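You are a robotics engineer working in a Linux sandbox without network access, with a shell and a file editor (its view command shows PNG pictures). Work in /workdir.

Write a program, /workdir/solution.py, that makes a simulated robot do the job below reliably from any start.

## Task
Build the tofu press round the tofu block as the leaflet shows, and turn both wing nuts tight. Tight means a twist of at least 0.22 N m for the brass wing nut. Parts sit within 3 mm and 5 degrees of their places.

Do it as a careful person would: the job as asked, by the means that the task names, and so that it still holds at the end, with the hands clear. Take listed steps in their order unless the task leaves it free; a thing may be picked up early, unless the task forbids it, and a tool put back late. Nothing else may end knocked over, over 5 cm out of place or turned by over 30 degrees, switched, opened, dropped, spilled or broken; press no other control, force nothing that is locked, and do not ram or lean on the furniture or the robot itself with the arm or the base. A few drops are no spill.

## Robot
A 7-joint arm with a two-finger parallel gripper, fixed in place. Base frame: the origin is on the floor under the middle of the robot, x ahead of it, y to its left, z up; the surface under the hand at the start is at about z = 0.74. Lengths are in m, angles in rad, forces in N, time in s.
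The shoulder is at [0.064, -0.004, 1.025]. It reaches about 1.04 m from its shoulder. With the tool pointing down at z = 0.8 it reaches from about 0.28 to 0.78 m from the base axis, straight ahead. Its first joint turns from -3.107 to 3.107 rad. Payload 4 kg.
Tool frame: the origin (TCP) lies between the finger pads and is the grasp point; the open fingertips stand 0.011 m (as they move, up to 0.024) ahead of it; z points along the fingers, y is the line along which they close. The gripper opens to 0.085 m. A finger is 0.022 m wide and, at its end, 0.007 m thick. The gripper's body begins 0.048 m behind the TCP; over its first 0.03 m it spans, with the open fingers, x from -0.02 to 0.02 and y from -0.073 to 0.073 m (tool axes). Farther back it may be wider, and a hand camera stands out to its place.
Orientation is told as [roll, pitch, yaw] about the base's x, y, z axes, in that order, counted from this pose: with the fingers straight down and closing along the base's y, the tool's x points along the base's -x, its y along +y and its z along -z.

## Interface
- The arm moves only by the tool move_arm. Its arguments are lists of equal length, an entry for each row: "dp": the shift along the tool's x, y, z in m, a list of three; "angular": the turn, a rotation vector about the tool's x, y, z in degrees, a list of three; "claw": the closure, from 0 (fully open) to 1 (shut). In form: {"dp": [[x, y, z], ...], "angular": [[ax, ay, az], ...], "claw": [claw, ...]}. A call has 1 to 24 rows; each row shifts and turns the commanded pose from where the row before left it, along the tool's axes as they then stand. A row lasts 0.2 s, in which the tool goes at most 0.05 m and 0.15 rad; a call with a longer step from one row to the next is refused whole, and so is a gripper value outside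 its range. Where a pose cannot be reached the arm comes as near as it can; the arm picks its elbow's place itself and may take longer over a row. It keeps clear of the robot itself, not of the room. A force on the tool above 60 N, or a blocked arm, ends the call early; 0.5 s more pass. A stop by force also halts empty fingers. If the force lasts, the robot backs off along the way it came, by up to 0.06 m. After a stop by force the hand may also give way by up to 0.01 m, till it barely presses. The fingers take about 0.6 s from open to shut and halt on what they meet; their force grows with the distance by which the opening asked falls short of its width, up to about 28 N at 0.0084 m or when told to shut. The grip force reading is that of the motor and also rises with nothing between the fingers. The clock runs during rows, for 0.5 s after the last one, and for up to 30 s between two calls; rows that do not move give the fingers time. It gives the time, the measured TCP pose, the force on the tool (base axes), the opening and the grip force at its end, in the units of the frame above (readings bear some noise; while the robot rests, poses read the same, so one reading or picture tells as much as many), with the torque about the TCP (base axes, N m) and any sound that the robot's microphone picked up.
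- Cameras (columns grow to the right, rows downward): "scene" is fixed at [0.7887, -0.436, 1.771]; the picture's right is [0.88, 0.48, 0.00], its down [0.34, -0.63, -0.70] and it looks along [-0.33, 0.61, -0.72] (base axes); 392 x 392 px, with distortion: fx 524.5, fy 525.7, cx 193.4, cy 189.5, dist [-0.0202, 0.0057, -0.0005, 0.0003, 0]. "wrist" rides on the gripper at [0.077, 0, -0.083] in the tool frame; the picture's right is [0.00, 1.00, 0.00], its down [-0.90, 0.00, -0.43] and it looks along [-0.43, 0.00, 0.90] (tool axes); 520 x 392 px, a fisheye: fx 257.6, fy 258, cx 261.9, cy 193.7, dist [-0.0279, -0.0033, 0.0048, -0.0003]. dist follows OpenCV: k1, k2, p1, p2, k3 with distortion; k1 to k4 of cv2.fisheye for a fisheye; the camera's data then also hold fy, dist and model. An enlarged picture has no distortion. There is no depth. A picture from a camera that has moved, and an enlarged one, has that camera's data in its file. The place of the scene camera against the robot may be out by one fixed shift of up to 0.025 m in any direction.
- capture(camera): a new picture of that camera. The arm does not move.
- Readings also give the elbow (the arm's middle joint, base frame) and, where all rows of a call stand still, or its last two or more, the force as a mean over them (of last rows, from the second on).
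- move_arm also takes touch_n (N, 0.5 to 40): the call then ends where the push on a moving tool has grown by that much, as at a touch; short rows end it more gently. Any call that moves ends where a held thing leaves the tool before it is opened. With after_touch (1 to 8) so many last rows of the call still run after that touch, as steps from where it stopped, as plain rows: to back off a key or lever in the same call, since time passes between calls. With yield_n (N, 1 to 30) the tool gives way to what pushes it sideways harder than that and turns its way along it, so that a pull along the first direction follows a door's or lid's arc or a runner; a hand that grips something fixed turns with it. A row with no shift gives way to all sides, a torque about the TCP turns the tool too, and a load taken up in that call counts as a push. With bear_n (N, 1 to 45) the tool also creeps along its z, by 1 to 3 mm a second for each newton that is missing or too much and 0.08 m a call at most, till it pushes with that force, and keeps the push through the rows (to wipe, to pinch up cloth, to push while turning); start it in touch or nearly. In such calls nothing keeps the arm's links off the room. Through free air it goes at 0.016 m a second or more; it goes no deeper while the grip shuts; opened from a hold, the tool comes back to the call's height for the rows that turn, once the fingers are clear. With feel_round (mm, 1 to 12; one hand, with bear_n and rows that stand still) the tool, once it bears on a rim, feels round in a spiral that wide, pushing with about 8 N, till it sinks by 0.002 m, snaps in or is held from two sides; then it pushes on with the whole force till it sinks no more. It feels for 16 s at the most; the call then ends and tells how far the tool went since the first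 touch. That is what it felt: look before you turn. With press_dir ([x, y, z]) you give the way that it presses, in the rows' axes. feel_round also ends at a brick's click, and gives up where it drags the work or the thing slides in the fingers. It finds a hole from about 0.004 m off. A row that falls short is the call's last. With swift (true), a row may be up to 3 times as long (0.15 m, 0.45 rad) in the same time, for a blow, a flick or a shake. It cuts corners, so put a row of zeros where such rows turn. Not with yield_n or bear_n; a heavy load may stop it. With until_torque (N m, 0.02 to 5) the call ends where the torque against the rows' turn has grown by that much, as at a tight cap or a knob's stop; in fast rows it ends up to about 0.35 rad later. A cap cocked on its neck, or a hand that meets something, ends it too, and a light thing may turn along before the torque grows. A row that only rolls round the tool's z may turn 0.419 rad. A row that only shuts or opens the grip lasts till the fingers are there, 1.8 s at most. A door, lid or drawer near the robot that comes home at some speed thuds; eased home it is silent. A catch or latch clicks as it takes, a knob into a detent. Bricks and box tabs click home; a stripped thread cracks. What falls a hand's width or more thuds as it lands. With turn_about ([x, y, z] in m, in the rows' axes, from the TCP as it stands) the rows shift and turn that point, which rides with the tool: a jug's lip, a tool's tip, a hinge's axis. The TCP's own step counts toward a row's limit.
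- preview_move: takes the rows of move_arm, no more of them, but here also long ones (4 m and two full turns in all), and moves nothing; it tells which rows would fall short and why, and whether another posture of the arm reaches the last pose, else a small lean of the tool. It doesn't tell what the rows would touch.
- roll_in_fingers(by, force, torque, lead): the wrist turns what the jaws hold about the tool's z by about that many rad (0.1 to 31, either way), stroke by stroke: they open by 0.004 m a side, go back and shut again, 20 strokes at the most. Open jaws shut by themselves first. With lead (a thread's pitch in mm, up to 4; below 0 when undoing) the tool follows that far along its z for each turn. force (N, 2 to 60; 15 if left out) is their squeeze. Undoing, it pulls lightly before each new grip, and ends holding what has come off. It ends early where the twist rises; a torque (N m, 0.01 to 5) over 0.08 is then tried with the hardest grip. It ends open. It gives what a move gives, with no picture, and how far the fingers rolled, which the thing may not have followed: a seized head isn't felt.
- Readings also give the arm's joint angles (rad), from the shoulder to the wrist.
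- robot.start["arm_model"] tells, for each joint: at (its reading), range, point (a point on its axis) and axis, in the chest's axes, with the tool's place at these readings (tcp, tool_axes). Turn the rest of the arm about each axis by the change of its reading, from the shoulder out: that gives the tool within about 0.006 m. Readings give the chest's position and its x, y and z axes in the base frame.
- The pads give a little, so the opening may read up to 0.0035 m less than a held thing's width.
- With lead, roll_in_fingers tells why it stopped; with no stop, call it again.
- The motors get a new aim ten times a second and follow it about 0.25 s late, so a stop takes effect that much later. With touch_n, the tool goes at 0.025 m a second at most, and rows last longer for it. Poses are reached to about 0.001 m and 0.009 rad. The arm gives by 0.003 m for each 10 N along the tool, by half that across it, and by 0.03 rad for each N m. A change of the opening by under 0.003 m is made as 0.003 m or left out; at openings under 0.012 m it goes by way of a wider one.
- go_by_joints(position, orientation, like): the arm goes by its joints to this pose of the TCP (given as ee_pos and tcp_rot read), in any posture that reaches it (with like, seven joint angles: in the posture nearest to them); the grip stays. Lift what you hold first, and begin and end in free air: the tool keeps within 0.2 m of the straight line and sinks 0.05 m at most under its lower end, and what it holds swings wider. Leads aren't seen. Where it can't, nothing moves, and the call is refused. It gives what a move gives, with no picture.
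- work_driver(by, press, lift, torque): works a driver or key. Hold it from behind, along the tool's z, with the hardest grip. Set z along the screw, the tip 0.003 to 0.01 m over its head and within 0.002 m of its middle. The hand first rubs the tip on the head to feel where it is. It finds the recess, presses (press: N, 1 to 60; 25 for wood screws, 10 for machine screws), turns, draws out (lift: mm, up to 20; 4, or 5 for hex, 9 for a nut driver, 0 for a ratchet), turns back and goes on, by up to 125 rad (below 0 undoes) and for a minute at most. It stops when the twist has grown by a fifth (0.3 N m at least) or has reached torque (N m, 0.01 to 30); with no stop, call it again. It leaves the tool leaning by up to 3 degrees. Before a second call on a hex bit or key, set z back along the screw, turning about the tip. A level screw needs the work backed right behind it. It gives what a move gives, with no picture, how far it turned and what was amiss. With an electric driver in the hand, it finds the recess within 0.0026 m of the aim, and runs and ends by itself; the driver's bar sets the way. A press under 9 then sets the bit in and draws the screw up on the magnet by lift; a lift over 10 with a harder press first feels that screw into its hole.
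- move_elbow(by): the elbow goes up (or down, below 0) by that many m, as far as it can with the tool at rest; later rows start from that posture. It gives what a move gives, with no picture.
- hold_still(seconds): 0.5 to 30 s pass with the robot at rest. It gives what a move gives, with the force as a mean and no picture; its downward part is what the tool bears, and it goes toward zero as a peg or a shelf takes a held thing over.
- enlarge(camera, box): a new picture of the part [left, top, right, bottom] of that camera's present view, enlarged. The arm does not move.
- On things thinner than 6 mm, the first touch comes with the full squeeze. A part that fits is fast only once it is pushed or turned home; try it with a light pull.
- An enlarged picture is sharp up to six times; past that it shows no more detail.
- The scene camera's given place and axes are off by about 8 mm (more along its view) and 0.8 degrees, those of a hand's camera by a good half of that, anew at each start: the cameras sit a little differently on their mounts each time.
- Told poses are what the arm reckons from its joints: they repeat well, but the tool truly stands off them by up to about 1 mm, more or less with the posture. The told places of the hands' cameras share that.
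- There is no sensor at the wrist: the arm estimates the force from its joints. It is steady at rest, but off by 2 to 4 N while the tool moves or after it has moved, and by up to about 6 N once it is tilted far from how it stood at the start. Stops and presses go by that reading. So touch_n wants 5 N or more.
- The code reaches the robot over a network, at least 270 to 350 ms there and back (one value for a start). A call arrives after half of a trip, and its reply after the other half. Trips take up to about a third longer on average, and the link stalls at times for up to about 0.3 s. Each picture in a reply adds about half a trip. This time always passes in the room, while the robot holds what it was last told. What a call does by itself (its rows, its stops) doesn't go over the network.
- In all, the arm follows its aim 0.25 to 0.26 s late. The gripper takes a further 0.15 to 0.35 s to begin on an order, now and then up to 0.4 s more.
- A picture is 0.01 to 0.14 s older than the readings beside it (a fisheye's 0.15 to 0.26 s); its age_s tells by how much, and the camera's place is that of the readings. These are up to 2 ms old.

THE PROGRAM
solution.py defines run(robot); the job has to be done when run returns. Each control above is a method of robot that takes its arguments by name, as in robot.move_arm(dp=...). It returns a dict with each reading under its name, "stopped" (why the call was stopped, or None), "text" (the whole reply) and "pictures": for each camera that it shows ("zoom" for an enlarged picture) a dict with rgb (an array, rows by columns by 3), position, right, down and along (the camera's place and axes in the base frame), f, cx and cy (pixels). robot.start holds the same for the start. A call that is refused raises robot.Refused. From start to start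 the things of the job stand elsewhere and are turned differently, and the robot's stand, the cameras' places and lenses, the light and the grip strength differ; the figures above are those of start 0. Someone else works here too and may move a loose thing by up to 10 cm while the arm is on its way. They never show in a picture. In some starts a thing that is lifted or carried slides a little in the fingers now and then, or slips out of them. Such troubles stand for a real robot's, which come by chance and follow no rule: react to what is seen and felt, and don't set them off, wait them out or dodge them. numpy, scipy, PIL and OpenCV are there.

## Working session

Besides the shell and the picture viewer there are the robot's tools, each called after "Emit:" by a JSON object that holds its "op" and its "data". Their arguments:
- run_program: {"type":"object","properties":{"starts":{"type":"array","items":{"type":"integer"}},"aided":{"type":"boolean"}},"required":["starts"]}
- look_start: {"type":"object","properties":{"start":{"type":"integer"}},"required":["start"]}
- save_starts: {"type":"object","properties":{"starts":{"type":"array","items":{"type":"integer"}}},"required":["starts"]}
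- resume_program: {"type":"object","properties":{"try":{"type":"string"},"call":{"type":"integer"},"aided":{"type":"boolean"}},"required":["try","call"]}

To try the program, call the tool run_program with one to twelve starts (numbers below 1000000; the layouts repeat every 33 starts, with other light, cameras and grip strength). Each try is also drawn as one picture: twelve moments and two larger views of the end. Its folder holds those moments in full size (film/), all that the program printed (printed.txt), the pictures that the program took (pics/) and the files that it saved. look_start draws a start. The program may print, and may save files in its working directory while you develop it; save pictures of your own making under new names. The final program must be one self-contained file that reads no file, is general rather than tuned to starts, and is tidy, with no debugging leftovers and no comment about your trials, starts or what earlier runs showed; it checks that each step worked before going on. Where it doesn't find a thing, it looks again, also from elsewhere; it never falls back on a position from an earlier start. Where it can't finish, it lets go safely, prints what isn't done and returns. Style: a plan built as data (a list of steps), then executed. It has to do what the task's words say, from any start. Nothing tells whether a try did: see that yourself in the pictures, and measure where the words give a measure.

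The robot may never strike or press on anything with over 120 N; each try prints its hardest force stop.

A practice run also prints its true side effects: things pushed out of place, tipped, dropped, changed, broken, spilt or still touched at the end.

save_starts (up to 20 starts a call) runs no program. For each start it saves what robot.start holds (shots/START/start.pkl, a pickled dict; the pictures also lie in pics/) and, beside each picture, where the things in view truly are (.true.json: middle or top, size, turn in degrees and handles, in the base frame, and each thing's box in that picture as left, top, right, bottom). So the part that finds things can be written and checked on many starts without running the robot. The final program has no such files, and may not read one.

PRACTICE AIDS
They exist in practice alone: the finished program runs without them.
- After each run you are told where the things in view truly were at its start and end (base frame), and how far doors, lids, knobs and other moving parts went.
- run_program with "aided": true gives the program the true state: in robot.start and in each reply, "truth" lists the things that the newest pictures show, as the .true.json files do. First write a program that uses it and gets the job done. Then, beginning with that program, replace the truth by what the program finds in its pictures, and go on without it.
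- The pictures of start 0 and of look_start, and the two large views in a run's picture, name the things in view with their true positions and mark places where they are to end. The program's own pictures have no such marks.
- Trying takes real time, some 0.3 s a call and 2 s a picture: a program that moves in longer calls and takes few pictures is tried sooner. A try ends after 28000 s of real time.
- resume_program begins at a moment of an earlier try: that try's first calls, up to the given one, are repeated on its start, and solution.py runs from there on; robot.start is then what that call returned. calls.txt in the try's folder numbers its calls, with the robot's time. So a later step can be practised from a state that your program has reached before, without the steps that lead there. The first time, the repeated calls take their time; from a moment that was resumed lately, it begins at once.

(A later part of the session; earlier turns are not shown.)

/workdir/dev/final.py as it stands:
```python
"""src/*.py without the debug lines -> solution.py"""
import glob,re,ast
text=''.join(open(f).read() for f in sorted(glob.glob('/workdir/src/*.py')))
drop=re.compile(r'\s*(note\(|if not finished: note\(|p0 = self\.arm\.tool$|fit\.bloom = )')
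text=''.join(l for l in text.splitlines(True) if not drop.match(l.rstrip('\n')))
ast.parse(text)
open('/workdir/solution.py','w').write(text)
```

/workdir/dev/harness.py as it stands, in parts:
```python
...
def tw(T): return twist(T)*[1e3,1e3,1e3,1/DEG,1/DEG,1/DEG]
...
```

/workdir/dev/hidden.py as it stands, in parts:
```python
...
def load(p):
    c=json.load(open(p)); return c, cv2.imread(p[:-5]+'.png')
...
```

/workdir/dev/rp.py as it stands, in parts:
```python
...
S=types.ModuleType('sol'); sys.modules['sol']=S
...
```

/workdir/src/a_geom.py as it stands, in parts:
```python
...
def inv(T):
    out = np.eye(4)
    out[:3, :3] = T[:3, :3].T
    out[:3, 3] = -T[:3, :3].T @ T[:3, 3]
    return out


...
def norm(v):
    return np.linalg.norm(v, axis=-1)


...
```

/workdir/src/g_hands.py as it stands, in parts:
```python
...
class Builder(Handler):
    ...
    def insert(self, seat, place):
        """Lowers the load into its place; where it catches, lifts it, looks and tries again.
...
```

```bash
cd /workdir; cat dev/state.py; cat dev/replay.py; cat runs/069_start14222/printed.txt | head -40; ls runs/072_start14222 runs/072_start14222/st | head -60
```

```text
_B=[]; _init=Builder.__init__
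def _binit(s,*a): _init(s,*a); _B.append(s)
Builder.__init__=_binit
_note=note
def dump_state(b,n):
    _os.makedirs('st',exist_ok=True)
    __import__("pickle").dump(dict(things=[(t.pose,t.seat and t.seat.name,t.tight) for t in b.things],error=b.camera.error,rim=b.rim,tint=b.tint,spots=b.spots.astype('f4'),claw=b.arm.claw,start=b._start if hasattr(b,'_start') else b.robot.start),open(f'st/{n}.pkl','wb'))
def note(*a):
    _note(*a)
    if a[0]=='STEP' and _B and _B[-1].rim is not None and not _B[-1].load: dump_state(_B[-1],a[2]-1+globals().get('CALL',0))
def restore(robot,path):
    st=_pk.load(open(path,'rb')); now=robot.start; robot.start=st['start']
    b=Builder(robot,[step.seat for step in PLAN if isinstance(step,Fit)]); b._start=robot.start; robot.start=now
    b.camera.error,b.rim,b.tint,b.spots,b.arm.claw,b.surveys=st['error'],st['rim'],st['tint'],st['spots'].astype(float),st['claw'],1
    for t,(T,s,tight) in zip(b.things,st['things']): t.pose,t.seat,t.tight=T,next((x for x in b.seats if x.name==s),None),tight
    b.arm.rest(); b.arm.aim=b.arm.tool
    return b

_LOOKS=[]
def _hook(cls,name):
    f=getattr(cls,name)
    def g(s,*a,**k):
        rec=dict(name=name,first=len(s.robot.log),error=s.camera.error,tint=s.tint,before=[(t.pose,t.held,t.seat and t.seat.name,t.shape.size[1]) for t in s.things],
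                 thing=s.things.index(a[0]) if a and isinstance(a[0],Thing) else None,otherwise=a[1] if name=='measure' and len(a)>1 else None,spot=a[0] if name=='review' else None,opening=s.arm.opening)
        try: return f(s,*a,**k)
        finally:
            rec.update(last=len(s.robot.log),after=[t.pose for t in s.things]); _LOOKS.append(rec)
            __import__('pickle').dump(_LOOKS,open('looks.pkl','wb'))
    setattr(cls,name,g)
_hook(Handler,'measure'); _hook(Builder,'look_at_bed'); _hook(Lookout,'review')
"""Replays the survey's computing on a try's own pictures; prints memory and the poses found. usage: replay.py module run [trace]"""
import sys, glob, json, pickle, time, importlib.util, tracemalloc, numpy as np, cv2
def mem(tag):
    extra=''
    if tracemalloc.is_tracing():
        c,p=tracemalloc.get_traced_memory(); extra=' traced %d peak %d'%(c>>20,p>>20); tracemalloc.reset_peak()
    print('%-28s rss %4d  hwm %4d  cpu %.1f%s'%(tag,int(d['VmRSS'].split()[0])//1024,int(d['VmHWM'].split()[0])//1024,time.process_time(),extra),flush=True)
mem('numpy+cv2')
spec=importlib.util.spec_from_file_location('sol',sys.argv[1]); S=importlib.util.module_from_spec(spec); sys.modules['sol']=S; spec.loader.exec_module(S)
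mem('imported')
run=sys.argv[2]
def pic(p):
    c=json.load(open(p)); c['rgb']=cv2.imread(p[:-5]+'.png')[...,::-1].copy(); return c
files=sorted(glob.glob(run+'/pics/*.json'),key=lambda p:int(p.split('/')[-1].split('_')[0]))
wr=[p for p in files if 'wrist' in p][1:12]; zo=[p for p in files if 'zoom' in p][:5]
class R: start=pickle.load(open('shots/8594/start.pkl','rb')); Refused=RuntimeError
b=S.Lookout(R)
if len(sys.argv)>3: tracemalloc.start()
V=lambda p:S.View(pic(p),b.camera,0.085)
b.views_of_table=lambda:[V(p) for p in wr[:6]]
def vr(*a): mem('before round'); b.viewpoints(a[0],a[1]); mem('viewpoints'); return [V(p) for p in wr[6:]],[V(p) for p in zo]
b.views_round=vr
for name in ('locate','calibrate','table_rim'):
    def w(f,name=name):
        def g(*a,**k):
            mem('pre '+name); r=f(*a,**k); mem(name+' '+getattr(a[0],'name','')); return r
        return g
    setattr(S,name,w(getattr(S,name)))
b.survey(); mem('surveyed')
for t in b.things: print('POSE',t.name,None if t.pose is None else (np.round(t.middle,5).tolist(),round(float(np.degrees(S.heading(t.pose))),3)))
While fitting the cross bar: the cross bar slipped out of the fingers.
While fitting the first wing nut: the wing nut is not between the fingers.
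While fitting the first wing nut: the wing nut is not between the fingers.
While fitting the first wing nut: the wing nut is not between the fingers.
A wing nut is down on the bar with a twist of 0.77 N m.
While fitting the second wing nut: the wing nut slipped out of the fingers.
While fitting the second wing nut: the wing nut slipped out of the fingers.
While finding all parts: the wing nut cannot be found.
While finding all parts: the wing nut cannot be found.
While finding all parts: the wing nut cannot be found.
While finding all parts: the wing nut cannot be found.
While finding all parts: the wing nut cannot be found.
While finding all parts: the wing nut cannot be found.
While finding all parts: the wing nut cannot be found.
While finding all parts: the wing nut cannot be found.
While finding all parts: the wing nut cannot be found.
While finding all parts: the wing nut cannot be found.
While finding all parts: the wing nut cannot be found.
While finding all parts: the wing nut cannot be found.
While finding all parts: the wing nut cannot be found.
While finding all parts: the wing nut cannot be found.
While finding all parts: the wing nut cannot be found.
While finding all parts: the wing nut cannot be found.
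While finding all parts: the wing nut cannot be found.
While finding all parts: the wing nut cannot be found.
While finding all parts: the wing nut cannot be found.
While finding all parts: the wing nut cannot be found.
Not done: finding all parts; fitting the second wing nut; tightening the second wing nut; checking the finished press.
runs/072_start14222:
calls.txt
film
film.png
log.pkl
looks.pkl
note.txt
ov
pics
printed.txt
solution.py
st

runs/072_start14222/st:
1080.pkl
1201.pkl
1276.pkl
1300.pkl
1429.pkl
1482.pkl
995.pkl
```

```bash
cd /workdir; cat > /tmp/st.py <<'E'
import sys; sys.path.insert(0,'/workdir/dev')
from rp import *
for f in ['069_start14222/st/994.pkl','072_start14222/st/995.pkl','072_start14222/st/1080.pkl','072_start14222/st/1300.pkl']:
    st=pickle.load(open('/workdir/runs/'+f,'rb')); bed=st['things'][0][0]
    print(f)
    for T,s,t in st['things']:
        if s and 'nut' in s: print('  ',s,t,S.tw(S.inv(bed)@T))
L=pickle.load(open('/workdir/runs/072_start14222/looks.pkl','rb'))
for l in L[:6]: print(l['name'],l['first'],l['last'],l['spot'])
E
python3 /tmp/st.py; ls runs/072_start14222/ov | head -20; sed -n 1,274p src/b_vision.py
```

```text
069_start14222/st/994.pkl
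   first wing nut True [ 88.   0. 125.   0.   0.   0.]
072_start14222/st/995.pkl
   first wing nut True [ 88.   0. 125.   0.   0.   0.]
072_start14222/st/1080.pkl
072_start14222/st/1300.pkl
   first wing nut False [ 87.   0. 118.   1.  -1. 107.]
measure 6 7 None
review 18 45 [0.43 0.49 0.8 ]
review 66 87 [0.45 0.51 0.75]
review 111 135 [0.45 0.51 0.76]
review 135 162 [0.41 0.44 0.97]
review 183 208 [0.44 0.51 0.76]
001_0.jpg
002_0.jpg
002_1.jpg
002_2.jpg
002_3.jpg
002_4.jpg
003_0.jpg
003_1.jpg
003_2.jpg
003_3.jpg
003_4.jpg
004_0.jpg
004_1.jpg
004_2.jpg
004_3.jpg
004_4.jpg
005_0.jpg
005_1.jpg
005_2.jpg
005_3.jpg


# ---------------------------------------------------------------- pictures and edge fitting

BLOOM, CREASE = 0.5, 0.5
WIDE_REACH = (3, 2, 1.2, 0.8, 0.6, 0.5)


class Camera:
    """The hand camera: its lens, where it is said to sit, and the error found in that."""

    def __init__(self, picture, tool):
        self.lens = picture
        self.mount = inv(tool) @ told_pose(picture)
        self.error = np.eye(4)

    def at(self, tool):
        return tool @ self.mount @ self.error


def told_pose(picture):
    T = np.eye(4)
    axes = np.array([picture["right"], picture["down"], picture["along"]], float).T
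    T[:3, :3] = Rotation.from_matrix(axes).as_matrix()
    T[:3, 3] = picture["position"]
    return T


def to_pixels(lens, points):
    """Pixels of points given in the camera's frame. The fisheye's centre counts from a pixel's corner."""
    x, y, z = np.moveaxis(points, -1, 0)
    centre = np.array([lens["cx"], lens["cy"]])
    if lens.get("model") == "fisheye":
        centre = centre - 0.5
        radius = np.hypot(x, y) + 1e-12
        angle = np.minimum(np.arctan2(radius, z), 1.5)
        scale = angle * np.polyval(np.r_[lens["dist"][::-1], 1], angle ** 2) / radius
    else:
        scale = 1 / np.maximum(z, 1e-4)
    return centre + np.stack([lens["f"] * x * scale, lens.get("fy", lens["f"]) * y * scale], -1)


def in_picture(lens, pixels, margin):
    height, width = lens["rgb"].shape[:2]
    inside = ((pixels >= margin) & (pixels <= np.array([width, height]) - 1 - margin)).all(-1)
    if lens.get("model") == "fisheye":
        inside &= norm(pixels - [lens["cx"], lens["cy"]]) < 0.5 * width - margin
    return inside


class View:
    """One picture of the hand camera, with the pose and the opening of the hand."""

    def __init__(self, picture, camera, opening):
        self.lens, self.camera = picture, camera
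        self.tool = told_pose(picture) @ inv(camera.mount)
        self.hand = hand(opening).fingers
        self.tone = 40 * np.log(self.rgb + 40)

    @property
    def rgb(self):
        return cv2.GaussianBlur(self.lens["rgb"].astype(np.float32), (0, 0), 0.6)

    @property
    def eye(self):
        return self.camera.at(self.tool)

    def world(self, thing):
        return self.tool @ thing.pose if thing.held else thing.pose

    def pixels(self, points):
        return to_pixels(self.lens, apply(inv(self.eye), points))

    def sample(self, image, pixels):
        flat = pixels.reshape(len(pixels), -1, 2).astype(np.float32)
        values = cv2.remap(image, flat[..., 0], flat[..., 1], cv2.INTER_LINEAR, borderMode=cv2.BORDER_REPLICATE)
        return values.reshape(pixels.shape[:-1] + image.shape[2:])

    def sees(self, points, things=(), margin=4):
        """Which points are in the picture and hidden neither by the hand nor by the things."""
        eye = self.eye[:3, 3]
        seen = in_picture(self.lens, self.pixels(points), margin)
        solids = [(self.tool, prism, 1.5 * MM) for prism in self.hand]
        solids += [(self.world(t), t.shape, 0.0) for t in things if t.pose is not None]
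        for T, solid, grown in solids:
            back = inv(T)
            seen[seen] = ~solid.hides(apply(back, eye), apply(back, points[seen]), grown)
        return seen


class Edges:
    """The visible edge points of a thing in a view, and the contrast across each of them."""
    STEP = 0.5

    def __init__(self, view, thing, things, reach):
        shape, T, eye = thing.shape, view.world(thing), view.eye
        sight = unit(apply(inv(T), eye[:3, 3]) - shape.points)
        a, b = (shape.first * sight).sum(1), (shape.second * sight).sum(1)
        outline = a * b < 0
        corner = unit(shape.first + shape.second)
        grazing = unit(np.cross(shape.tangents, sight))
        grazing *= np.sign((grazing * corner).sum(1))[:, None]
        bevel = np.where(shape.smooth, 0, shape.bevel)[:, None]
        local = shape.points + bevel * (np.where(outline[:, None], grazing, corner) - np.sqrt(2) * corner)
        keep = np.where(shape.smooth, outline, np.maximum(a, b) > 0.02)
        keep &= abs((shape.tangents * sight).sum(1)) < 0.97
        keep[keep] = view.sees(apply(T, shape.points[keep] + 0.15 * MM * corner[keep]), things)
        self.view, self.thing, self.count = view, thing, int(keep.sum())
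        if not self.count:
            return
        local, self.outline, self.lengths = local[keep], outline[keep], shape.lengths[keep]
        points = apply(T, local)
        self.at = view.pixels(points)
        slope = np.stack([(view.pixels(points + 1e-5 * axis) - self.at) / 1e-5 for axis in np.eye(3)], -1)
        along = unit(np.einsum("nij,nj->ni", slope, shape.tangents[keep] @ T[:3, :3].T))
        self.across = np.c_[-along[:, 1], along[:, 0]]
        push = np.einsum("ni,nij->nj", self.across, slope)
        self.scale = norm(push)
        own, seen = push @ T[:3, :3], push @ eye[:3, :3]
        self.sides = np.sign(local[:, 1])
        self.by_thing = np.c_[own, np.cross(local - shape.middle, own)]
        self.by_bloom = np.sign((own * grazing[keep]).sum(1)) * self.outline
        self.by_camera = -np.c_[seen, np.cross(apply(inv(eye), points), seen)]
        span = int(np.clip(reach * np.median(self.scale), 3, 70) / self.STEP)
        self.offsets = np.arange(-span, span + 1) * self.STEP
        steps = np.arange(-span - 2, span + 3) * self.STEP
        width = np.clip(self.lengths * self.scale / 2, 1, 5)[:, None, None, None]
        grid = (self.at[:, None, None] + steps[None, :, None, None] * self.across[:, None, None]
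                + np.linspace(-1, 1, 5)[None, None, :, None] * width * along[:, None, None])
        profile = view.sample(view.tone, grid).mean(2)
        self.contrast = norm(profile[:, 4:] - profile[:, :-4])

    def peaks(self, reach):
        """For each point the offset in pixels of the likeliest edge nearby, and its contrast."""
        c = self.contrast
        near = np.exp(-0.5 * (self.offsets[1:-1] / np.maximum(reach * self.scale, 1.5)[:, None] / 0.6) ** 2)
        crest = (c[:, 1:-1] >= c[:, :-2]) & (c[:, 1:-1] > c[:, 2:])
        rows, best = np.arange(len(c)), np.argmax(crest * np.sqrt(c[:, 1:-1]) * near, axis=1) + 1
        left, top, right = c[rows, best - 1], c[rows, best], c[rows, best + 1]
        fine = np.clip(0.5 * (left - right) / np.minimum(left - 2 * top + right, -1e-6), -0.5, 0.5)
        return self.offsets[best] + fine * self.STEP, top * crest[rows, best - 1]

    def support(self, moves, side=0):
        """How much contrast lies under the edges (all, or those of one side) after each of these small moves."""
        strength = self.contrast / (self.contrast + 6)
        strength = (strength - strength.mean(1, keepdims=True)) * (self.lengths * (self.sides * side >= 0))[:, None]
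        sums = []
        for batch in batches(moves, 300):
            index = np.rint((batch @ self.by_thing.T - self.offsets[0]) / self.STEP).astype(int)
            sums.append(strength[np.arange(self.count), np.clip(index, 0, len(self.offsets) - 1)].sum(1))
        return np.concatenate(sums)


def nudge(thing, move):
    """Moves a thing by a small twist about its middle, in its own axes."""
    middle = pose(thing.shape.middle)
    thing.pose = thing.pose @ middle @ pose(move[:3], move[3:]) @ inv(middle)


def visible_edges(views, thing, things, reach):
    edges = [Edges(view, thing, things, reach) for view in views]
    return [e for e in edges if e.count]


def sweep(views, thing, things, directions):
    """Tries a grid of moves along the given twists (each at full range) and takes the best."""
    directions = np.array(directions, float)
    reach = norm(directions[:, :3]).max() + norm(directions[:, 3:]).max() * norm(thing.shape.size) / 3
    edges = visible_edges(views, thing, things, 1.3 * reach)
    if not edges:
        return
    steps = np.linspace(-1, 1, 17)
    moves = np.array(list(itertools.product(steps, repeat=len(directions)))) @ directions
    for e in edges:
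        blur = reach / 16 * np.median(e.scale) / e.STEP
        e.contrast = ndimage.maximum_filter1d(e.contrast, 2 * int(blur / 2) + 1, axis=1)
    nudge(thing, moves[np.argmax(sum(e.support(moves) for e in edges))])


def fit(views, free, things, camera_sigma=None, reaches=WIDE_REACH[1:]):
    """Refines poses so that the things' edges lie on those in the pictures.

    `free` maps each thing to how far it may be off, as six sigmas in its own axes. With
    `camera_sigma` the camera's error is refined too. Returns, for each thing, the share of its
    visible outline that was found and the length of that outline.
    """
    own = [np.r_[sigma, BLOOM] for sigma in free.values()]
    sigmas = np.concatenate(own + ([camera_sigma] if camera_sigma is not None else []))
    moved = np.zeros(len(sigmas))
    for reach in np.array(reaches) * MM:
        rows, misses, weights, noises, found = [], [], [], [], {}
        for k, thing in enumerate(free):
            hit = total = 0.0
            for e in visible_edges(views, thing, things, 1.5 * reach):
                miss, contrast = e.peaks(reach)
                noise = np.hypot(0.3, 0.12 * MM * e.scale)
                row = np.zeros((e.count, len(sigmas)))
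                row[:, 7 * k:7 * k + 7] = np.c_[e.by_thing, e.by_bloom]
                if camera_sigma is not None:
                    row[:, -6:] = e.by_camera
                miss = miss - e.by_bloom * moved[7 * k + 6]
                trust = contrast ** 2 / (contrast ** 2 + 16) * np.where(e.outline, 1, CREASE)
                rows.append(row)
                misses.append(miss)
                weights.append(trust * e.lengths / (15 * MM) / noise ** 2)
                noises.append(np.maximum(1.5 * noise, 0.3 * reach * e.scale))
                hit += e.lengths[e.outline & (contrast > 2) & (abs(miss) < 3 * noise)].sum()
                total += e.lengths[e.outline].sum()
            found[thing] = (hit / max(total, 1e-9), total)
        if not rows:
            break
        rows, misses, weights, noises = map(np.concatenate, (rows, misses, weights, noises))
        step = np.zeros(len(sigmas))
        for _ in range(8):
            w = weights / (1 + ((misses - rows @ step) / noises) ** 2) ** 2
            step = np.linalg.solve(rows.T @ (rows * w[:, None]) + np.diag(sigmas ** -2.0),
                                   rows.T @ (w * misses) - moved / sigmas ** 2)
        moved += step
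        for k, thing in enumerate(free):
            nudge(thing, step[7 * k:7 * k + 6])
        if camera_sigma is not None:
            views[0].camera.error = views[0].camera.error @ pose(step[-6:-3], step[-3:])
    fit.bloom = moved[6::7]
    return found


def sigmas(x, y, z, roll, pitch, yaw):
    """Six uncertainties, given in mm and degrees."""
    return np.r_[np.array([x, y, z]) * MM, np.array([roll, pitch, yaw]) * DEG]


def in_plane(normal, sliding, leaving, spinning, tipping):
    """Uncertainties (mm, degrees) of a thing that can slide and spin on a plane with this normal."""
    along = abs(normal) > 0.7
    return sigmas(*np.where(along, leaving, sliding), *np.where(along, spinning, tipping))


def gauge(views, thing, things):
    """Finds both long faces of the squeezed tofu, and so its width; tells how well it then fits."""
    play, moves = sigmas(1, 1, 0.5, 0.5, 0.5, 1), np.outer(np.linspace(-12, 12, 97), sigmas(0, 1, 0, 0, 0, 0))
    results = [(fit(views, {thing: play}, things)[thing][0], thing.shape, thing.pose)]
    if edges := visible_edges(views, thing, things, 13 * MM):
        near, far = (sum(e.support(moves, side) for e in edges) for side in (-1, 1))
        widths = thing.shape.size[1] + moves[:, 1] - moves[:, 1:2]
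        possible = (widths > 0.7 * TOFU.size[1]) & (widths < TOFU.size[1] + 0.1 * MM)
        faces = np.unravel_index(np.argmax(np.where(possible, near[:, None] + far, -np.inf)), widths.shape)
        thing.shape, thing.pose = tofu_block(widths[faces] / MM), thing.pose @ shift(y=moves[faces, 1].mean())
        results.append((fit(views, {thing: play}, things)[thing][0] - 0.03, thing.shape, thing.pose))
    note("    gauge", [(round(float(r[0]), 2), round(float(r[1].size[1]) * 1000, 1)) for r in results])
    share, thing.shape, thing.pose = max(results, key=lambda result: result[0])
    return share


def track(views, thing, things, otherwise=None, inertia=0.0):
    """Follows a thing that may have slid on the table or between the pads; tells how well it fits.

    `otherwise` is another pose that it may have; `inertia` is a bonus for its having stayed put.
    """
    first, normal, second = thing.pose[:3, :3] if thing.held else thing.pose[[0, 2, 1], :3]
    before, sigma, zero = thing.pose, in_plane(normal, 4, 0.3, 5, 0.3), np.zeros(3)
    results = []
    for play, bonus in ((np.minimum(sigma, sigmas(*[0.12] * 6)), inertia), (sigma, 0)):
        thing.pose = before
        results.append((fit(views, {thing: play}, things)[thing][0] + bonus, thing.pose))
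    for distance, angle in ((6 * MM, 7 * DEG), (13 * MM, 14 * DEG), (22 * MM, 14 * DEG)):
        thing.pose = before
        sweep(views, thing, things, [np.r_[first * distance, zero], np.r_[second * distance, zero],
                                     np.r_[zero, normal * angle]])
        results.append((fit(views, {thing: sigma}, things)[thing][0] - 4 * distance, thing.pose))
    thing.pose = before if otherwise is None else otherwise
    share = fit(views, {thing: sigmas(2, 2, 2, 5, 5, 5)}, things, reaches=WIDE_REACH)[thing][0]
    results.append((share - 0.12 * (otherwise is None), thing.pose))
    share, thing.pose = max(results, key=lambda result: result[0])
    return share
```

```bash
cd /workdir; python3 dev/final.py; awk 'length>120' solution.py; python3 -c "import solution; print('ok')"; grep -n -E "note\(|open\(|truth|pickle|snap\(|tw\(" solution.py; wc -l solution.py; python3 -m pyflakes solution.py 2>/dev/null; cp solution.py dev/solution_v4.py; rm -rf src_bak_072; cp -r src src_bak_072; grep -n "^ATTEMPTS" solution.py; df -h /workdir | tail -1; free -m
```

```text
ok
2359 solution.py
2319:ATTEMPTS = 40
/dev/vda        252G   23G   59G  28% /
               total        used        free      shared  buff/cache   available
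Mem:            3987         518        3232          13         552        3468
Swap:              0           0           0
```

Emit:
{"op": "run_program", "data": {"starts": [14539,14882,15180,15511,15845,16185,16521,16838,17186,17499], "aided": false}}

```text
start 14539: the program ran to its end; ended at 2551 s after 1156 calls; force stops 0; side effects: none; picture: runs/073_start14539/film.png
truly, at the start (base frame, m): steel press bed middle [0.262, 0.46, 0.805], turned -138.0 degrees; slatted drain board middle [0.513, 0.561, 0.747], turned -24.0 degrees; firm tofu block middle [0.446, 0.193, 0.765], turned -45.0 degrees; long side board middle [0.183, 0.605, 0.78], turned -41.0 degrees; long side board middle [0.216, 0.643, 0.78], turned -41.0 degrees; short end board middle [0.117, 0.53, 0.776], turned -41.0 degrees; short end board middle [0.15, 0.567, 0.776], turned -41.0 degrees; press lid middle [0.572, 0.276, 0.755], turned -54.0 degrees; dark cross bar middle [0.65, 0.355, 0.747], turned -48.0 degrees; brass wing nut middle [0.324, 0.319, 0.749], turned -22.0 degrees; brass wing nut middle [0.139, 0.739, 0.749], turned -109.0 degrees; blue tofu dish middle [0.446, 0.193, 0.745], turned -42.0 degrees
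truly, at the end (base frame, m): steel press bed middle [0.261, 0.46, 0.805], turned -139.0 degrees; slatted drain board middle [0.262, 0.46, 0.765], turned 41.0 degrees; long side board middle [0.285, 0.433, 0.788], turned -139.0 degrees; long side board middle [0.238, 0.487, 0.788], turned -139.0 degrees; short end board middle [0.303, 0.495, 0.792], turned -49.0 degrees; short end board middle [0.221, 0.425, 0.792], turned -49.0 degrees; press lid middle [0.262, 0.461, 0.828], turned 41.0 degrees; dark cross bar middle [0.261, 0.46, 0.851], turned 41.0 degrees; brass wing nut middle [0.195, 0.402, 0.87], turned -86.0 degrees; brass wing nut middle [0.328, 0.518, 0.87], turned 88.0 degrees; board rack middle [0.166, 0.586, 0.749], turned -41.0 degrees
A wing nut is down on the bar with a twist of 0.70 N m.
While fitting the second wing nut: the wing nut is not where it was.
A wing nut is down on the bar with a twist of 0.60 N m.
The press is built and both wing nuts are tight.

start 14882: the program ran to its end; ended at 3094 s after 1382 calls; force stops 0; side effects: none; picture: runs/073_start14882/film.png
truly, at the start (base frame, m): steel press bed middle [0.233, 0.402, 0.805], turned -47.0 degrees; slatted drain board middle [0.495, 0.403, 0.747], turned -104.0 degrees; firm tofu block middle [0.462, 0.162, 0.765], turned -53.0 degrees; long side board middle [0.291, 0.639, 0.78], turned -49.0 degrees; long side board middle [0.329, 0.672, 0.78], turned -49.0 degrees; short end board middle [0.215, 0.574, 0.776], turned -49.0 degrees; short end board middle [0.253, 0.607, 0.776], turned -49.0 degrees; press lid middle [0.67, 0.143, 0.755], turned 53.0 degrees; dark cross bar middle [0.707, 0.381, 0.747], turned -51.0 degrees; brass wing nut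 middle [0.344, 0.489, 0.749], turned -81.0 degrees; brass wing nut middle [0.043, 0.704, 0.749], turned -160.0 degrees
truly, at the end (base frame, m): steel press bed middle [0.233, 0.402, 0.805], turned -48.0 degrees; long side board middle [0.26, 0.427, 0.788], turned -48.0 degrees; long side board middle [0.207, 0.378, 0.788], turned 132.0 degrees; short end board middle [0.269, 0.363, 0.792], turned -138.0 degrees; short end board middle [0.197, 0.442, 0.792], turned -138.0 degrees; press lid middle [0.233, 0.403, 0.828], turned 132.0 degrees; dark cross bar middle [0.234, 0.403, 0.851], turned 132.0 degrees; brass wing nut middle [0.293, 0.337, 0.87], turned -129.0 degrees; brass wing nut middle [0.174, 0.467, 0.87], turned 89.0 degrees; board rack middle [0.272, 0.623, 0.749], turned -50.0 degrees
While fitting the second short board: the short board sits badly in the fingers.
The short board does not sit right yet.
A wing nut is down on the bar with a twist of 0.79 N m.
A wing nut is down on the bar with a twist of 0.80 N m.
The press is built and both wing nuts are tight.

start 15180: the program ran to its end; ended at 2250 s after 1061 calls; force stops 0; side effects: none; picture: runs/073_start15180/film.png
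truly, at the start (base frame, m): steel press bed middle [0.298, 0.41, 0.805], turned 103.0 degrees; slatted drain board middle [0.442, 0.564, 0.747], turned 142.0 degrees; firm tofu block middle [0.446, 0.239, 0.765], turned -48.0 degrees; long side board middle [0.262, 0.696, 0.78], turned -53.0 degrees; long side board middle [0.301, 0.727, 0.78], turned -53.0 degrees; short end board middle [0.182, 0.635, 0.776], turned -53.0 degrees; short end board middle [0.222, 0.666, 0.776], turned -53.0 degrees; press lid middle [0.602, 0.115, 0.755], turned -116.0 degrees; dark cross bar middle [0.66, 0.286, 0.747], turned -44.0 degrees; brass wing nut middle [0.042, 0.544, 0.749], turned 25.0 degrees; brass wing nut middle [0.0, 0.65, 0.749], turned -8.0 degrees; blue tofu dish middle [0.446, 0.239, 0.745], turned -45.0 degrees
truly, at the end (base frame, m): steel press bed middle [0.298, 0.41, 0.805], turned 102.0 degrees; long side board middle [0.333, 0.418, 0.788], turned 102.0 degrees; long side board middle [0.263, 0.402, 0.788], turned -78.0 degrees; short end board middle [0.309, 0.358, 0.792], turned 12.0 degrees; short end board middle [0.286, 0.463, 0.792], turned 12.0 degrees; press lid middle [0.297, 0.41, 0.828], turned -78.0 degrees; dark cross bar middle [0.299, 0.41, 0.851], turned 102.0 degrees; brass wing nut middle [0.317, 0.324, 0.87], turned -127.0 degrees; brass wing nut middle [0.279, 0.496, 0.87], turned -95.0 degrees; blue tofu dish middle [0.446, 0.239, 0.745], turned -45.0 degrees; board rack middle [0.242, 0.681, 0.749], turned -53.0 degrees
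While fitting the drain board: the drain board is not between the fingers.
A wing nut is down on the bar with a twist of 0.97 N m.
A wing nut is down on the bar with a twist of 1.03 N m.
The press is built and both wing nuts are tight.

start 15511: the program ran to its end; ended at 2401 s after 1064 calls; force stops 0; side effects: none; picture: runs/073_start15511/film.png
truly, at the start (base frame, m): steel press bed middle [0.411, 0.454, 0.805], turned 114.0 degrees; slatted drain board middle [0.24, 0.333, 0.747], turned -3.0 degrees; firm tofu block middle [0.409, 0.2, 0.765], turned -40.0 degrees; long side board middle [0.162, 0.625, 0.78], turned -72.0 degrees; long side board middle [0.21, 0.641, 0.78], turned -72.0 degrees; short end board middle [0.067, 0.594, 0.776], turned -72.0 degrees; short end board middle [0.115, 0.609, 0.776], turned -72.0 degrees; press lid middle [0.681, 0.107, 0.755], turned -117.0 degrees; dark cross bar middle [0.707, 0.324, 0.747], turned 13.0 degrees; brass wing nut middle [0.261, 0.538, 0.749], turned 89.0 degrees; brass wing nut middle [0.036, 0.487, 0.749], turned 92.0 degrees; board rack middle [0.138, 0.617, 0.749], turned -72.0 degrees
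truly, at the end (base frame, m): steel press bed middle [0.41, 0.454, 0.805], turned 113.0 degrees; firm tofu block middle [0.41, 0.454, 0.792], turned 113.0 degrees; long side board middle [0.377, 0.44, 0.788], turned -67.0 degrees; long side board middle [0.443, 0.468, 0.788], turned -67.0 degrees; short end board middle [0.389, 0.503, 0.792], turned -157.0 degrees; short end board middle [0.432, 0.404, 0.792], turned -157.0 degrees; press lid middle [0.41, 0.454, 0.828], turned -67.0 degrees; dark cross bar middle [0.409, 0.453, 0.851], turned 113.0 degrees; brass wing nut middle [0.445, 0.373, 0.87], turned 71.0 degrees; brass wing nut middle [0.376, 0.535, 0.87], turned 68.0 degrees; leaflet middle [0.52, 0.709, 0.873], turned -41.0 degrees; board rack middle [0.138, 0.617, 0.749], turned -72.0 degrees; blue tofu dish middle [0.409, 0.2, 0.745], turned -37.0 degrees
A wing nut is down on the bar with a twist of 0.71 N m.
A wing nut is down on the bar with a twist of 0.79 N m.
The press is built and both wing nuts are tight.

start 15845: the program ran to its end; ended at 2167 s after 1053 calls; force stops 0; side effects: none; picture: runs/073_start15845/film.png
truly, at the start (base frame, m): steel press bed middle [0.434, 0.546, 0.805], turned 58.0 degrees; slatted drain board middle [0.523, 0.339, 0.747], turned -114.0 degrees; firm tofu block middle [0.477, 0.199, 0.765], turned -41.0 degrees; long side board middle [0.153, 0.576, 0.78], turned -37.0 degrees; long side board middle [0.183, 0.616, 0.78], turned -37.0 degrees; short end board middle [0.093, 0.496, 0.776], turned -37.0 degrees; short end board middle [0.123, 0.536, 0.776], turned -37.0 degrees; press lid middle [0.7, 0.155, 0.755], turned 35.0 degrees; dark cross bar middle [0.694, 0.438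, 0.747], turned -32.0 degrees; brass wing nut middle [0.253, 0.448, 0.749], turned 138.0 degrees; brass wing nut middle [0.307, 0.613, 0.749], turned -13.0 degrees; board rack middle [0.138, 0.556, 0.749], turned -37.0 degrees
truly, at the end (base frame, m): steel press bed middle [0.434, 0.545, 0.805], turned 57.0 degrees; firm tofu block middle [0.436, 0.547, 0.792], turned 57.0 degrees; long side board middle [0.465, 0.526, 0.788], turned -123.0 degrees; long side board middle [0.404, 0.565, 0.788], turned -123.0 degrees; short end board middle [0.463, 0.592, 0.792], turned 147.0 degrees; short end board middle [0.405, 0.5, 0.792], turned -33.0 degrees; press lid middle [0.434, 0.545, 0.828], turned 57.0 degrees; dark cross bar middle [0.435, 0.546, 0.851], turned 57.0 degrees; brass wing nut middle [0.387, 0.471, 0.87], turned 80.0 degrees; brass wing nut middle [0.482, 0.619, 0.87], turned 74.0 degrees; board rack middle [0.138, 0.556, 0.749], turned -37.0 degrees; leaflet middle [0.543, 0.786, 0.873], turned -47.0 degrees; blue tofu dish middle [0.477, 0.199, 0.745], turned -38.0 degrees
While fitting the lid: the lid is not where it was.
While fitting the cross bar: the cross bar slipped out of the fingers.
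A wing nut is down on the bar with a twist of 0.70 N m.
A wing nut is down on the bar with a twist of 0.94 N m.
The press is built and both wing nuts are tight.

start 16185: the program ran to its end; ended at 2321 s after 1087 calls; force stops 0; side effects: none; picture: runs/073_start16185/film.png
truly, at the start (base frame, m): steel press bed middle [0.337, 0.305, 0.805], turned 171.0 degrees; slatted drain board middle [0.522, 0.448, 0.747], turned -165.0 degrees; firm tofu block middle [0.502, 0.144, 0.765], turned -42.0 degrees; long side board middle [0.335, 0.666, 0.78], turned -47.0 degrees; long side board middle [0.371, 0.701, 0.78], turned -47.0 degrees; short end board middle [0.262, 0.598, 0.776], turned -47.0 degrees; short end board middle [0.298, 0.632, 0.776], turned -47.0 degrees; press lid middle [0.706, 0.068, 0.755], turned -46.0 degrees; dark cross bar middle [0.732, 0.253, 0.747], turned -16.0 degrees; brass wing nut middle [0.261, 0.46, 0.749], turned -153.0 degrees; brass wing nut middle [0.104, 0.503, 0.749], turned 16.0 degrees; blue tofu dish middle [0.502, 0.144, 0.745], turned -39.0 degrees
truly, at the end (base frame, m): steel press bed middle [0.337, 0.304, 0.805], turned 171.0 degrees; long side board middle [0.343, 0.34, 0.788], turned -9.0 degrees; long side board middle [0.332, 0.269, 0.788], turned 171.0 degrees; short end board middle [0.391, 0.295, 0.792], turned -99.0 degrees; short end board middle [0.284, 0.312, 0.792], turned 81.0 degrees; press lid middle [0.337, 0.304, 0.828], turned -9.0 degrees; dark cross bar middle [0.338, 0.305, 0.851], turned -10.0 degrees; brass wing nut middle [0.25, 0.318, 0.87], turned 57.0 degrees; brass wing nut middle [0.424, 0.291, 0.87], turned -119.0 degrees; blue tofu dish middle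 [0.502, 0.144, 0.745], turned -39.0 degrees
While fitting the first long board: the long board is not where it was.
While fitting the lid: the lid is not where it was.
A wing nut is down on the bar with a twist of 0.80 N m.
A wing nut is down on the bar with a twist of 0.65 N m.
The press is built and both wing nuts are tight.

start 16521: the program ran to its end; ended at 2702 s after 1195 calls; force stops 0; side effects: none; picture: runs/073_start16521/film.png
truly, at the start (base frame, m): steel press bed middle [0.339, 0.492, 0.805], turned -42.0 degrees; slatted drain board middle [0.468, 0.572, 0.747], turned -48.0 degrees; firm tofu block middle [0.427, 0.229, 0.765], turned -19.0 degrees; long side board middle [0.188, 0.694, 0.78], turned -67.0 degrees; long side board middle [0.234, 0.713, 0.78], turned -67.0 degrees; short end board middle [0.096, 0.655, 0.776], turned -67.0 degrees; short end board middle [0.142, 0.674, 0.776], turned -67.0 degrees; press lid middle [0.621, 0.157, 0.755], turned 70.0 degrees; dark cross bar middle [0.57, 0.389, 0.747], turned 95.0 degrees; brass wing nut middle [0.348, 0.629, 0.749], turned -64.0 degrees; brass wing nut middle [0.225, 0.345, 0.749], turned -49.0 degrees
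truly, at the end (base frame, m): steel press bed middle [0.339, 0.492, 0.805], turned -43.0 degrees; long side board middle [0.364, 0.518, 0.788], turned -43.0 degrees; long side board middle [0.315, 0.465, 0.788], turned 137.0 degrees; short end board middle [0.379, 0.455, 0.792], turned -133.0 degrees; short end board middle [0.3, 0.529, 0.792], turned -133.0 degrees; press lid middle [0.338, 0.491, 0.828], turned 138.0 degrees; dark cross bar middle [0.34, 0.492, 0.851], turned 137.0 degrees; brass wing nut middle [0.274, 0.551, 0.87], turned -79.0 degrees; brass wing nut middle [0.404, 0.432, 0.87], turned -109.0 degrees; board rack middle [0.168, 0.685, 0.749], turned -68.0 degrees; blue tofu dish middle [0.427, 0.229, 0.745], turned -16.0 degrees; leaflet middle [0.645, 0.668, 0.873], turned -37.0 degrees
While fitting the drain board: the drain board slipped out of the fingers.
A wing nut is down on the bar with a twist of 0.53 N m.
While fitting the second wing nut: the wing nut slipped out of the fingers.
While fitting the second wing nut: the wing nut is not where it was.
A wing nut is down on the bar with a twist of 0.54 N m.
The press is built and both wing nuts are tight.

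start 16838: the program ran to its end; ended at 2139 s after 1015 calls; force stops 0; side effects: none; picture: runs/073_start16838/film.png
truly, at the start (base frame, m): steel press bed middle [0.298, 0.454, 0.805], turned 45.0 degrees; slatted drain board middle [0.504, 0.297, 0.747], turned -55.0 degrees; firm tofu block middle [0.401, 0.155, 0.765], turned -47.0 degrees; long side board middle [0.119, 0.617, 0.78], turned -20.0 degrees; long side board middle [0.136, 0.664, 0.78], turned -20.0 degrees; short end board middle [0.085, 0.523, 0.776], turned -20.0 degrees; short end board middle [0.102, 0.57, 0.776], turned -20.0 degrees; press lid middle [0.619, 0.196, 0.755], turned 142.0 degrees; dark cross bar middle [0.66, 0.336, 0.747], turned 101.0 degrees; brass wing nut middle [0.329, 0.269, 0.749], turned -175.0 degrees; brass wing nut middle [0.184, 0.34, 0.749], turned -112.0 degrees
truly, at the end (base frame, m): steel press bed middle [0.298, 0.454, 0.805], turned 45.0 degrees; long side board middle [0.324, 0.429, 0.788], turned -135.0 degrees; long side board middle [0.272, 0.48, 0.788], turned -135.0 degrees; short end board middle [0.26, 0.416, 0.792], turned 135.0 degrees; short end board middle [0.336, 0.493, 0.792], turned 135.0 degrees; press lid middle [0.298, 0.455, 0.828], turned -135.0 degrees; dark cross bar middle [0.298, 0.454, 0.851], turned 45.0 degrees; brass wing nut middle [0.36, 0.517, 0.87], turned 62.0 degrees; brass wing nut middle [0.236, 0.392, 0.87], turned 94.0 degrees; leaflet middle [0.51, 0.707, 0.873], turned -51.0 degrees; board rack middle [0.111, 0.593, 0.749], turned -20.0 degrees; blue tofu dish middle [0.401, 0.155, 0.745], turned -44.0 degrees
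While fitting the drain board: the drain board is not between the fingers.
A wing nut is down on the bar with a twist of 0.60 N m.
A wing nut is down on the bar with a twist of 0.83 N m.
The press is built and both wing nuts are tight.

start 17186: the program ran to its end; ended at 2273 s after 1081 calls; force stops 0; side effects: none; picture: runs/073_start17186/film.png
truly, at the start (base frame, m): steel press bed middle [0.544, 0.245, 0.805], turned 128.0 degrees; slatted drain board middle [0.636, -0.017, 0.747], turned -68.0 degrees; firm tofu block middle [0.344, -0.077, 0.765], turned -73.0 degrees; long side board middle [0.437, 0.514, 0.78], turned -85.0 degrees; long side board middle [0.487, 0.519, 0.78], turned -85.0 degrees; short end board middle [0.338, 0.506, 0.776], turned -85.0 degrees; short end board middle [0.388, 0.51, 0.776], turned -85.0 degrees; press lid middle [0.51, 0.026, 0.755], turned 149.0 degrees; dark cross bar middle [0.617, -0.158, 0.747], turned 178.0 degrees; brass wing nut middle [0.241, 0.548, 0.749], turned 75.0 degrees; brass wing nut middle [0.381, 0.225, 0.749], turned 168.0 degrees; leaflet middle [0.789, 0.163, 0.873], turned -90.0 degrees; blue tofu dish middle [0.344, -0.077, 0.745], turned -70.0 degrees
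truly, at the end (base frame, m): steel press bed middle [0.544, 0.244, 0.805], turned 128.0 degrees; firm tofu block middle [0.544, 0.245, 0.792], turned -52.0 degrees; long side board middle [0.515, 0.222, 0.788], turned 128.0 degrees; long side board middle [0.572, 0.267, 0.788], turned 128.0 degrees; short end board middle [0.51, 0.287, 0.792], turned -142.0 degrees; short end board middle [0.577, 0.202, 0.792], turned -142.0 degrees; press lid middle [0.544, 0.245, 0.828], turned 128.0 degrees; dark cross bar middle [0.543, 0.245, 0.851], turned 128.0 degrees; brass wing nut middle [0.597, 0.175, 0.87], turned -157.0 degrees; brass wing nut middle [0.49, 0.314, 0.87], turned 46.0 degrees; leaflet middle [0.789, 0.163, 0.873], turned -90.0 degrees; board rack middle [0.412, 0.512, 0.749], turned -85.0 degrees; blue tofu dish middle [0.344, -0.077, 0.745], turned -70.0 degrees
A wing nut is down on the bar with a twist of 0.68 N m.
A wing nut is down on the bar with a twist of 0.68 N m.
The press is built and both wing nuts are tight.

start 17499: the program ran to its end; ended at 2333 s after 1109 calls; force stops 0; side effects: none; picture: runs/073_start17499/film.png
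truly, at the start (base frame, m): steel press bed middle [0.426, 0.154, 0.805], turned 178.0 degrees; slatted drain board middle [0.6, 0.103, 0.747], turned 116.0 degrees; firm tofu block middle [0.453, -0.164, 0.765], turned -99.0 degrees; long side board middle [0.636, 0.389, 0.78], turned -102.0 degrees; long side board middle [0.685, 0.378, 0.78], turned -102.0 degrees; short end board middle [0.539, 0.41, 0.776], turned -102.0 degrees; short end board middle [0.588, 0.399, 0.776], turned -102.0 degrees; press lid middle [0.406, -0.371, 0.755], turned 126.0 degrees; dark cross bar middle [0.66, -0.253, 0.747], turned 49.0 degrees; brass wing nut middle [0.321, 0.402, 0.749], turned 122.0 degrees; brass wing nut middle [0.519, 0.259, 0.749], turned -19.0 degrees
truly, at the end (base frame, m): steel press bed middle [0.426, 0.154, 0.805], turned 177.0 degrees; long side board middle [0.428, 0.19, 0.788], turned 177.0 degrees; long side board middle [0.425, 0.118, 0.788], turned -3.0 degrees; short end board middle [0.481, 0.151, 0.792], turned -93.0 degrees; short end board middle [0.373, 0.156, 0.792], turned 87.0 degrees; press lid middle [0.427, 0.154, 0.828], turned 177.0 degrees; dark cross bar middle [0.427, 0.154, 0.851], turned -3.0 degrees; brass wing nut middle [0.514, 0.149, 0.87], turned 37.0 degrees; brass wing nut middle [0.338, 0.158, 0.87], turned -137.0 degrees; blue tofu dish middle [0.453, -0.164, 0.745], turned -96.0 degrees
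While fitting the first wing nut: the wing nut slipped out of the fingers.
While fitting the first wing nut: the wing nut is not where it was.
A wing nut is down on the bar with a twist of 0.78 N m.
A wing nut is down on the bar with a twist of 0.85 N m.
The press is built and both wing nuts are tight.
```

```bash
cd /workdir; cat > /tmp/chk.py <<'E'
import numpy as np
R={
14539:((.261,.46,-139),dict(drain=[(.262,.46,.765,41)],long=[(.285,.433,.788,-139),(.238,.487,.788,-139)],short=[(.303,.495,.792,-49),(.221,.425,.792,-49)],lid=[(.262,.461,.828,41)],bar=[(.261,.46,.851,41)],nut=[(.195,.402,.87,0),(.328,.518,.87,0)])),
14882:((.233,.402,-48),dict(long=[(.26,.427,.788,-48),(.207,.378,.788,132)],short=[(.269,.363,.792,-138),(.197,.442,.792,-138)],lid=[(.233,.403,.828,132)],bar=[(.234,.403,.851,132)],nut=[(.293,.337,.87,0),(.174,.467,.87,0)])),
15180:((.298,.41,102),dict(long=[(.333,.418,.788,102),(.263,.402,.788,-78)],short=[(.309,.358,.792,12),(.286,.463,.792,12)],lid=[(.297,.41,.828,-78)],bar=[(.299,.41,.851,102)],nut=[(.317,.324,.87,0),(.279,.496,.87,0)])),
15511:((.41,.454,113),dict(tofu=[(.41,.454,.792,113)],long=[(.377,.44,.788,-67),(.443,.468,.788,-67)],short=[(.389,.503,.792,-157),(.432,.404,.792,-157)],lid=[(.41,.454,.828,-67)],bar=[(.409,.453,.851,113)],nut=[(.445,.373,.87,0),(.376,.535,.87,0)])),
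15845:((.434,.545,57),dict(tofu=[(.436,.547,.792,57)],long=[(.465,.526,.788,-123),(.404,.565,.788,-123)],short=[(.463,.592,.792,147),(.405,.5,.792,-33)],lid=[(.434,.545,.828,57)],bar=[(.435,.546,.851,57)],nut=[(.387,.471,.87,0),(.482,.619,.87,0)])),
16185:((.337,.304,171),dict(long=[(.343,.34,.788,-9),(.332,.269,.788,171)],short=[(.391,.295,.792,-99),(.284,.312,.792,81)],lid=[(.337,.304,.828,-9)],bar=[(.338,.305,.851,-10)],nut=[(.25,.318,.87,0),(.424,.291,.87,0)])),
16521:((.339,.492,-43),dict(long=[(.364,.518,.788,-43),(.315,.465,.788,137)],short=[(.379,.455,.792,-133),(.3,.529,.792,-133)],lid=[(.338,.491,.828,138)],bar=[(.34,.492,.851,137)],nut=[(.274,.551,.87,0),(.404,.432,.87,0)])),
16838:((.298,.454,45),dict(long=[(.324,.429,.788,-135),(.272,.48,.788,-135)],short=[(.26,.416,.792,135),(.336,.493,.792,135)],lid=[(.298,.455,.828,-135)],bar=[(.298,.454,.851,45)],nut=[(.36,.517,.87,0),(.236,.392,.87,0)])),
17186:((.544,.244,128),dict(tofu=[(.544,.245,.792,-52)],long=[(.515,.222,.788,128),(.572,.267,.788,128)],short=[(.51,.287,.792,-142),(.577,.202,.792,-142)],lid=[(.544,.245,.828,128)],bar=[(.543,.245,.851,128)],nut=[(.597,.175,.87,0),(.49,.314,.87,0)])),
17499:((.426,.154,177),dict(long=[(.428,.19,.788,177),(.425,.118,.788,-3)],short=[(.481,.151,.792,-93),(.373,.156,.792,87)],lid=[(.427,.154,.828,177)],bar=[(.427,.154,.851,-3)],nut=[(.514,.149,.87,0),(.338,.158,.87,0)])),
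}
N=dict(drain=(0,0,.765,0),tofu=(0,0,.792,0),long=(0,36,.788,0),short=(54,0,.792,90),lid=(0,0,.828,0),bar=(0,0,.851,0),nut=(88,0,.87,None))
for s,((bx,by,a),P) in R.items():
    c,sn=np.cos(np.radians(a)),np.sin(np.radians(a)); out=[]
    for k,v in P.items():
        for x,y,z,t in v:
            u,w=((x-bx)*c+(y-by)*sn)*1e3,(-(x-bx)*sn+(y-by)*c)*1e3
            d=np.linalg.norm([abs(u)-N[k][0],abs(w)-N[k][1],(z-N[k][2])*1e3]); r=0 if N[k][3] is None else (t-a-N[k][3]+90)%180-90
            out.append('%s %.1f/%d'%(k,d,r))
    print(s,', '.join(out))
print({s:v[0] for s,v in R.items()})
E
python3 /tmp/chk.py; cat dev/hidden.py; python3 dev/hidden.py "$(python3 /tmp/chk.py | tail -1)" /tmp/h.png; python3 -c "
from PIL import Image; print(Image.open('/tmp/h.png').size)"
```

```text
14539 drain 1.0/0, long 0.4/0, long 0.6/0, short 1.3/0, short 0.9/0, lid 1.4/0, bar 0.0/0, nut 0.5/0, nut 0.6/0
14882 long 0.9/0, long 0.8/0, short 1.1/0, short 0.2/0, lid 1.0/0, bar 1.4/0, nut 1.2/0, nut 0.4/0
15180 long 0.6/0, long 0.6/0, short 0.9/0, short 0.8/0, lid 1.0/0, bar 1.0/0, nut 0.7/0, nut 0.7/0
15511 tofu 0.0/0, long 0.2/0, long 0.2/0, short 0.7/0, short 0.9/0, lid 0.0/0, bar 1.4/0, nut 0.6/0, nut 0.4/0
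15845 tofu 2.8/0, long 1.0/0, long 0.4/0, short 1.8/0, short 0.5/0, lid 0.0/0, bar 1.4/0, nut 0.9/0, nut 0.2/0
16185 long 0.6/0, long 0.8/0, short 0.9/0, short 0.6/0, lid 0.0/0, bar 1.4/-1, nut 0.2/0, nut 0.8/0
16521 long 0.6/0, long 0.9/0, short 0.5/0, short 0.5/0, lid 1.4/1, bar 1.0/0, nut 1.2/0, nut 0.6/0
16838 long 0.7/0, long 0.8/0, short 0.3/0, short 0.8/0, lid 1.0/0, bar 0.0/0, nut 0.8/0, nut 0.3/0
17186 tofu 1.0/0, long 0.7/0, long 0.9/0, short 0.9/0, short 0.6/0, lid 1.0/0, bar 1.4/0, nut 1.2/0, nut 0.7/0
17499 long 0.1/0, long 0.9/0, short 1.1/0, short 1.2/0, lid 1.0/0, bar 1.0/0, nut 0.4/0, nut 0.6/0
{14539: (0.261, 0.46, -139), 14882: (0.233, 0.402, -48), 15180: (0.298, 0.41, 102), 15511: (0.41, 0.454, 113), 15845: (0.434, 0.545, 57), 16185: (0.337, 0.304, 171), 16521: (0.339, 0.492, -43), 16838: (0.298, 0.454, 45), 17186: (0.544, 0.244, 128), 17499: (0.426, 0.154, 177)}
"""Overlay the drain board's and the tofu's wanted outlines (from the true bed pose) on a try's own close pictures."""
import sys, glob, json, numpy as np, cv2
def load(p):
    c=json.load(open(p)); return c, cv2.imread(p[:-5]+'.png')
def proj(c,P):
    d=P-np.array(c['position']); z=d@c['along']
    return np.c_[c['cx']+c['f']*(d@c['right'])/z, c['cy']+c['f']*(d@c['down'])/z], z
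def rect(bed,hx,hy,z):
    x,y,a=bed; a=np.radians(a); R=np.array([[np.cos(a),-np.sin(a)],[np.sin(a),np.cos(a)]])
    q=np.array([[hx,hy],[-hx,hy],[-hx,-hy],[hx,-hy]])@R.T+[x,y]
    return np.c_[q,np.full(4,z)]
def pick(run,bed,z,test,hx,hy):
    best=[]
    for p in sorted(glob.glob(run+'/pics/*_zoom.json'),key=lambda p:int(p.split('/')[-1].split('_')[0])):
        c=json.load(open(p)); px,d=proj(c,rect(bed,hx,hy,z))
        if d.min()<0.15: continue
        im=cv2.imread(p[:-5]+'.png'); h,w=im.shape[:2]
        if px.min()<6 or px[:,0].max()>w-6 or px[:,1].max()>h-6: continue
        m=np.zeros((h,w),np.uint8); cv2.fillPoly(m,[proj(c,rect(bed,hx*.8,hy*.7,z))[0].astype(np.int32)],1)
        if test(im[m>0].astype(float)).mean()>0.6: best.append((p,px))
    return best
white=lambda v:(v.min(1)>0.70*v.max(1))&(v.max(1)>150)
red=lambda v:(v[:,2]>1.45*v[:,1])&(v[:,2]>60)
def tile(found,label):
    if not found:
        t=np.zeros((250,250,3),np.uint8)
    else:
        p,px=found[-1]; im=cv2.imread(p[:-5]+'.png'); mid=px.mean(0); half=0.85*np.ptp(px,axis=0).max()
        s=125/half; M=np.array([[s,0,125-s*mid[0]],[0,s,125-s*mid[1]]]); t=cv2.warpAffine(im,M,(250,250),flags=cv2.INTER_CUBIC)
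        cv2.polylines(t,[(((px-mid)*s+125)*16).astype(np.int32)],True,(0,255,0),1,cv2.LINE_AA,4)
        label+=' #'+p.split('/')[-1].split('_')[0]
    cv2.putText(t,label,(3,14),0,0.45,(0,0,0),3); cv2.putText(t,label,(3,14),0,0.45,(0,255,255),1)
    return t
beds=eval(sys.argv[1]); cols=[]
for n,bed in beds.items():
    run=sorted(glob.glob(f'runs/*_start{n}'))[-1]
    num=lambda f:int(f[0].split('/')[-1].split('_')[0])
    tofu=pick(run,bed,0.812,white,0.044,0.026); drain=[f for f in pick(run,bed,0.772,red,0.045,0.026) if num(f)<num(tofu[-1])]
    cols.append(np.vstack([tile(drain,f'{n} drain'),tile(tofu,f'{n} tofu')]))
while len(cols)%5: cols.append(0*cols[0])
cv2.imwrite(sys.argv[2],np.vstack([np.hstack(cols[i:i+5]) for i in range(0,len(cols),5)]))
(1250, 1000)
```

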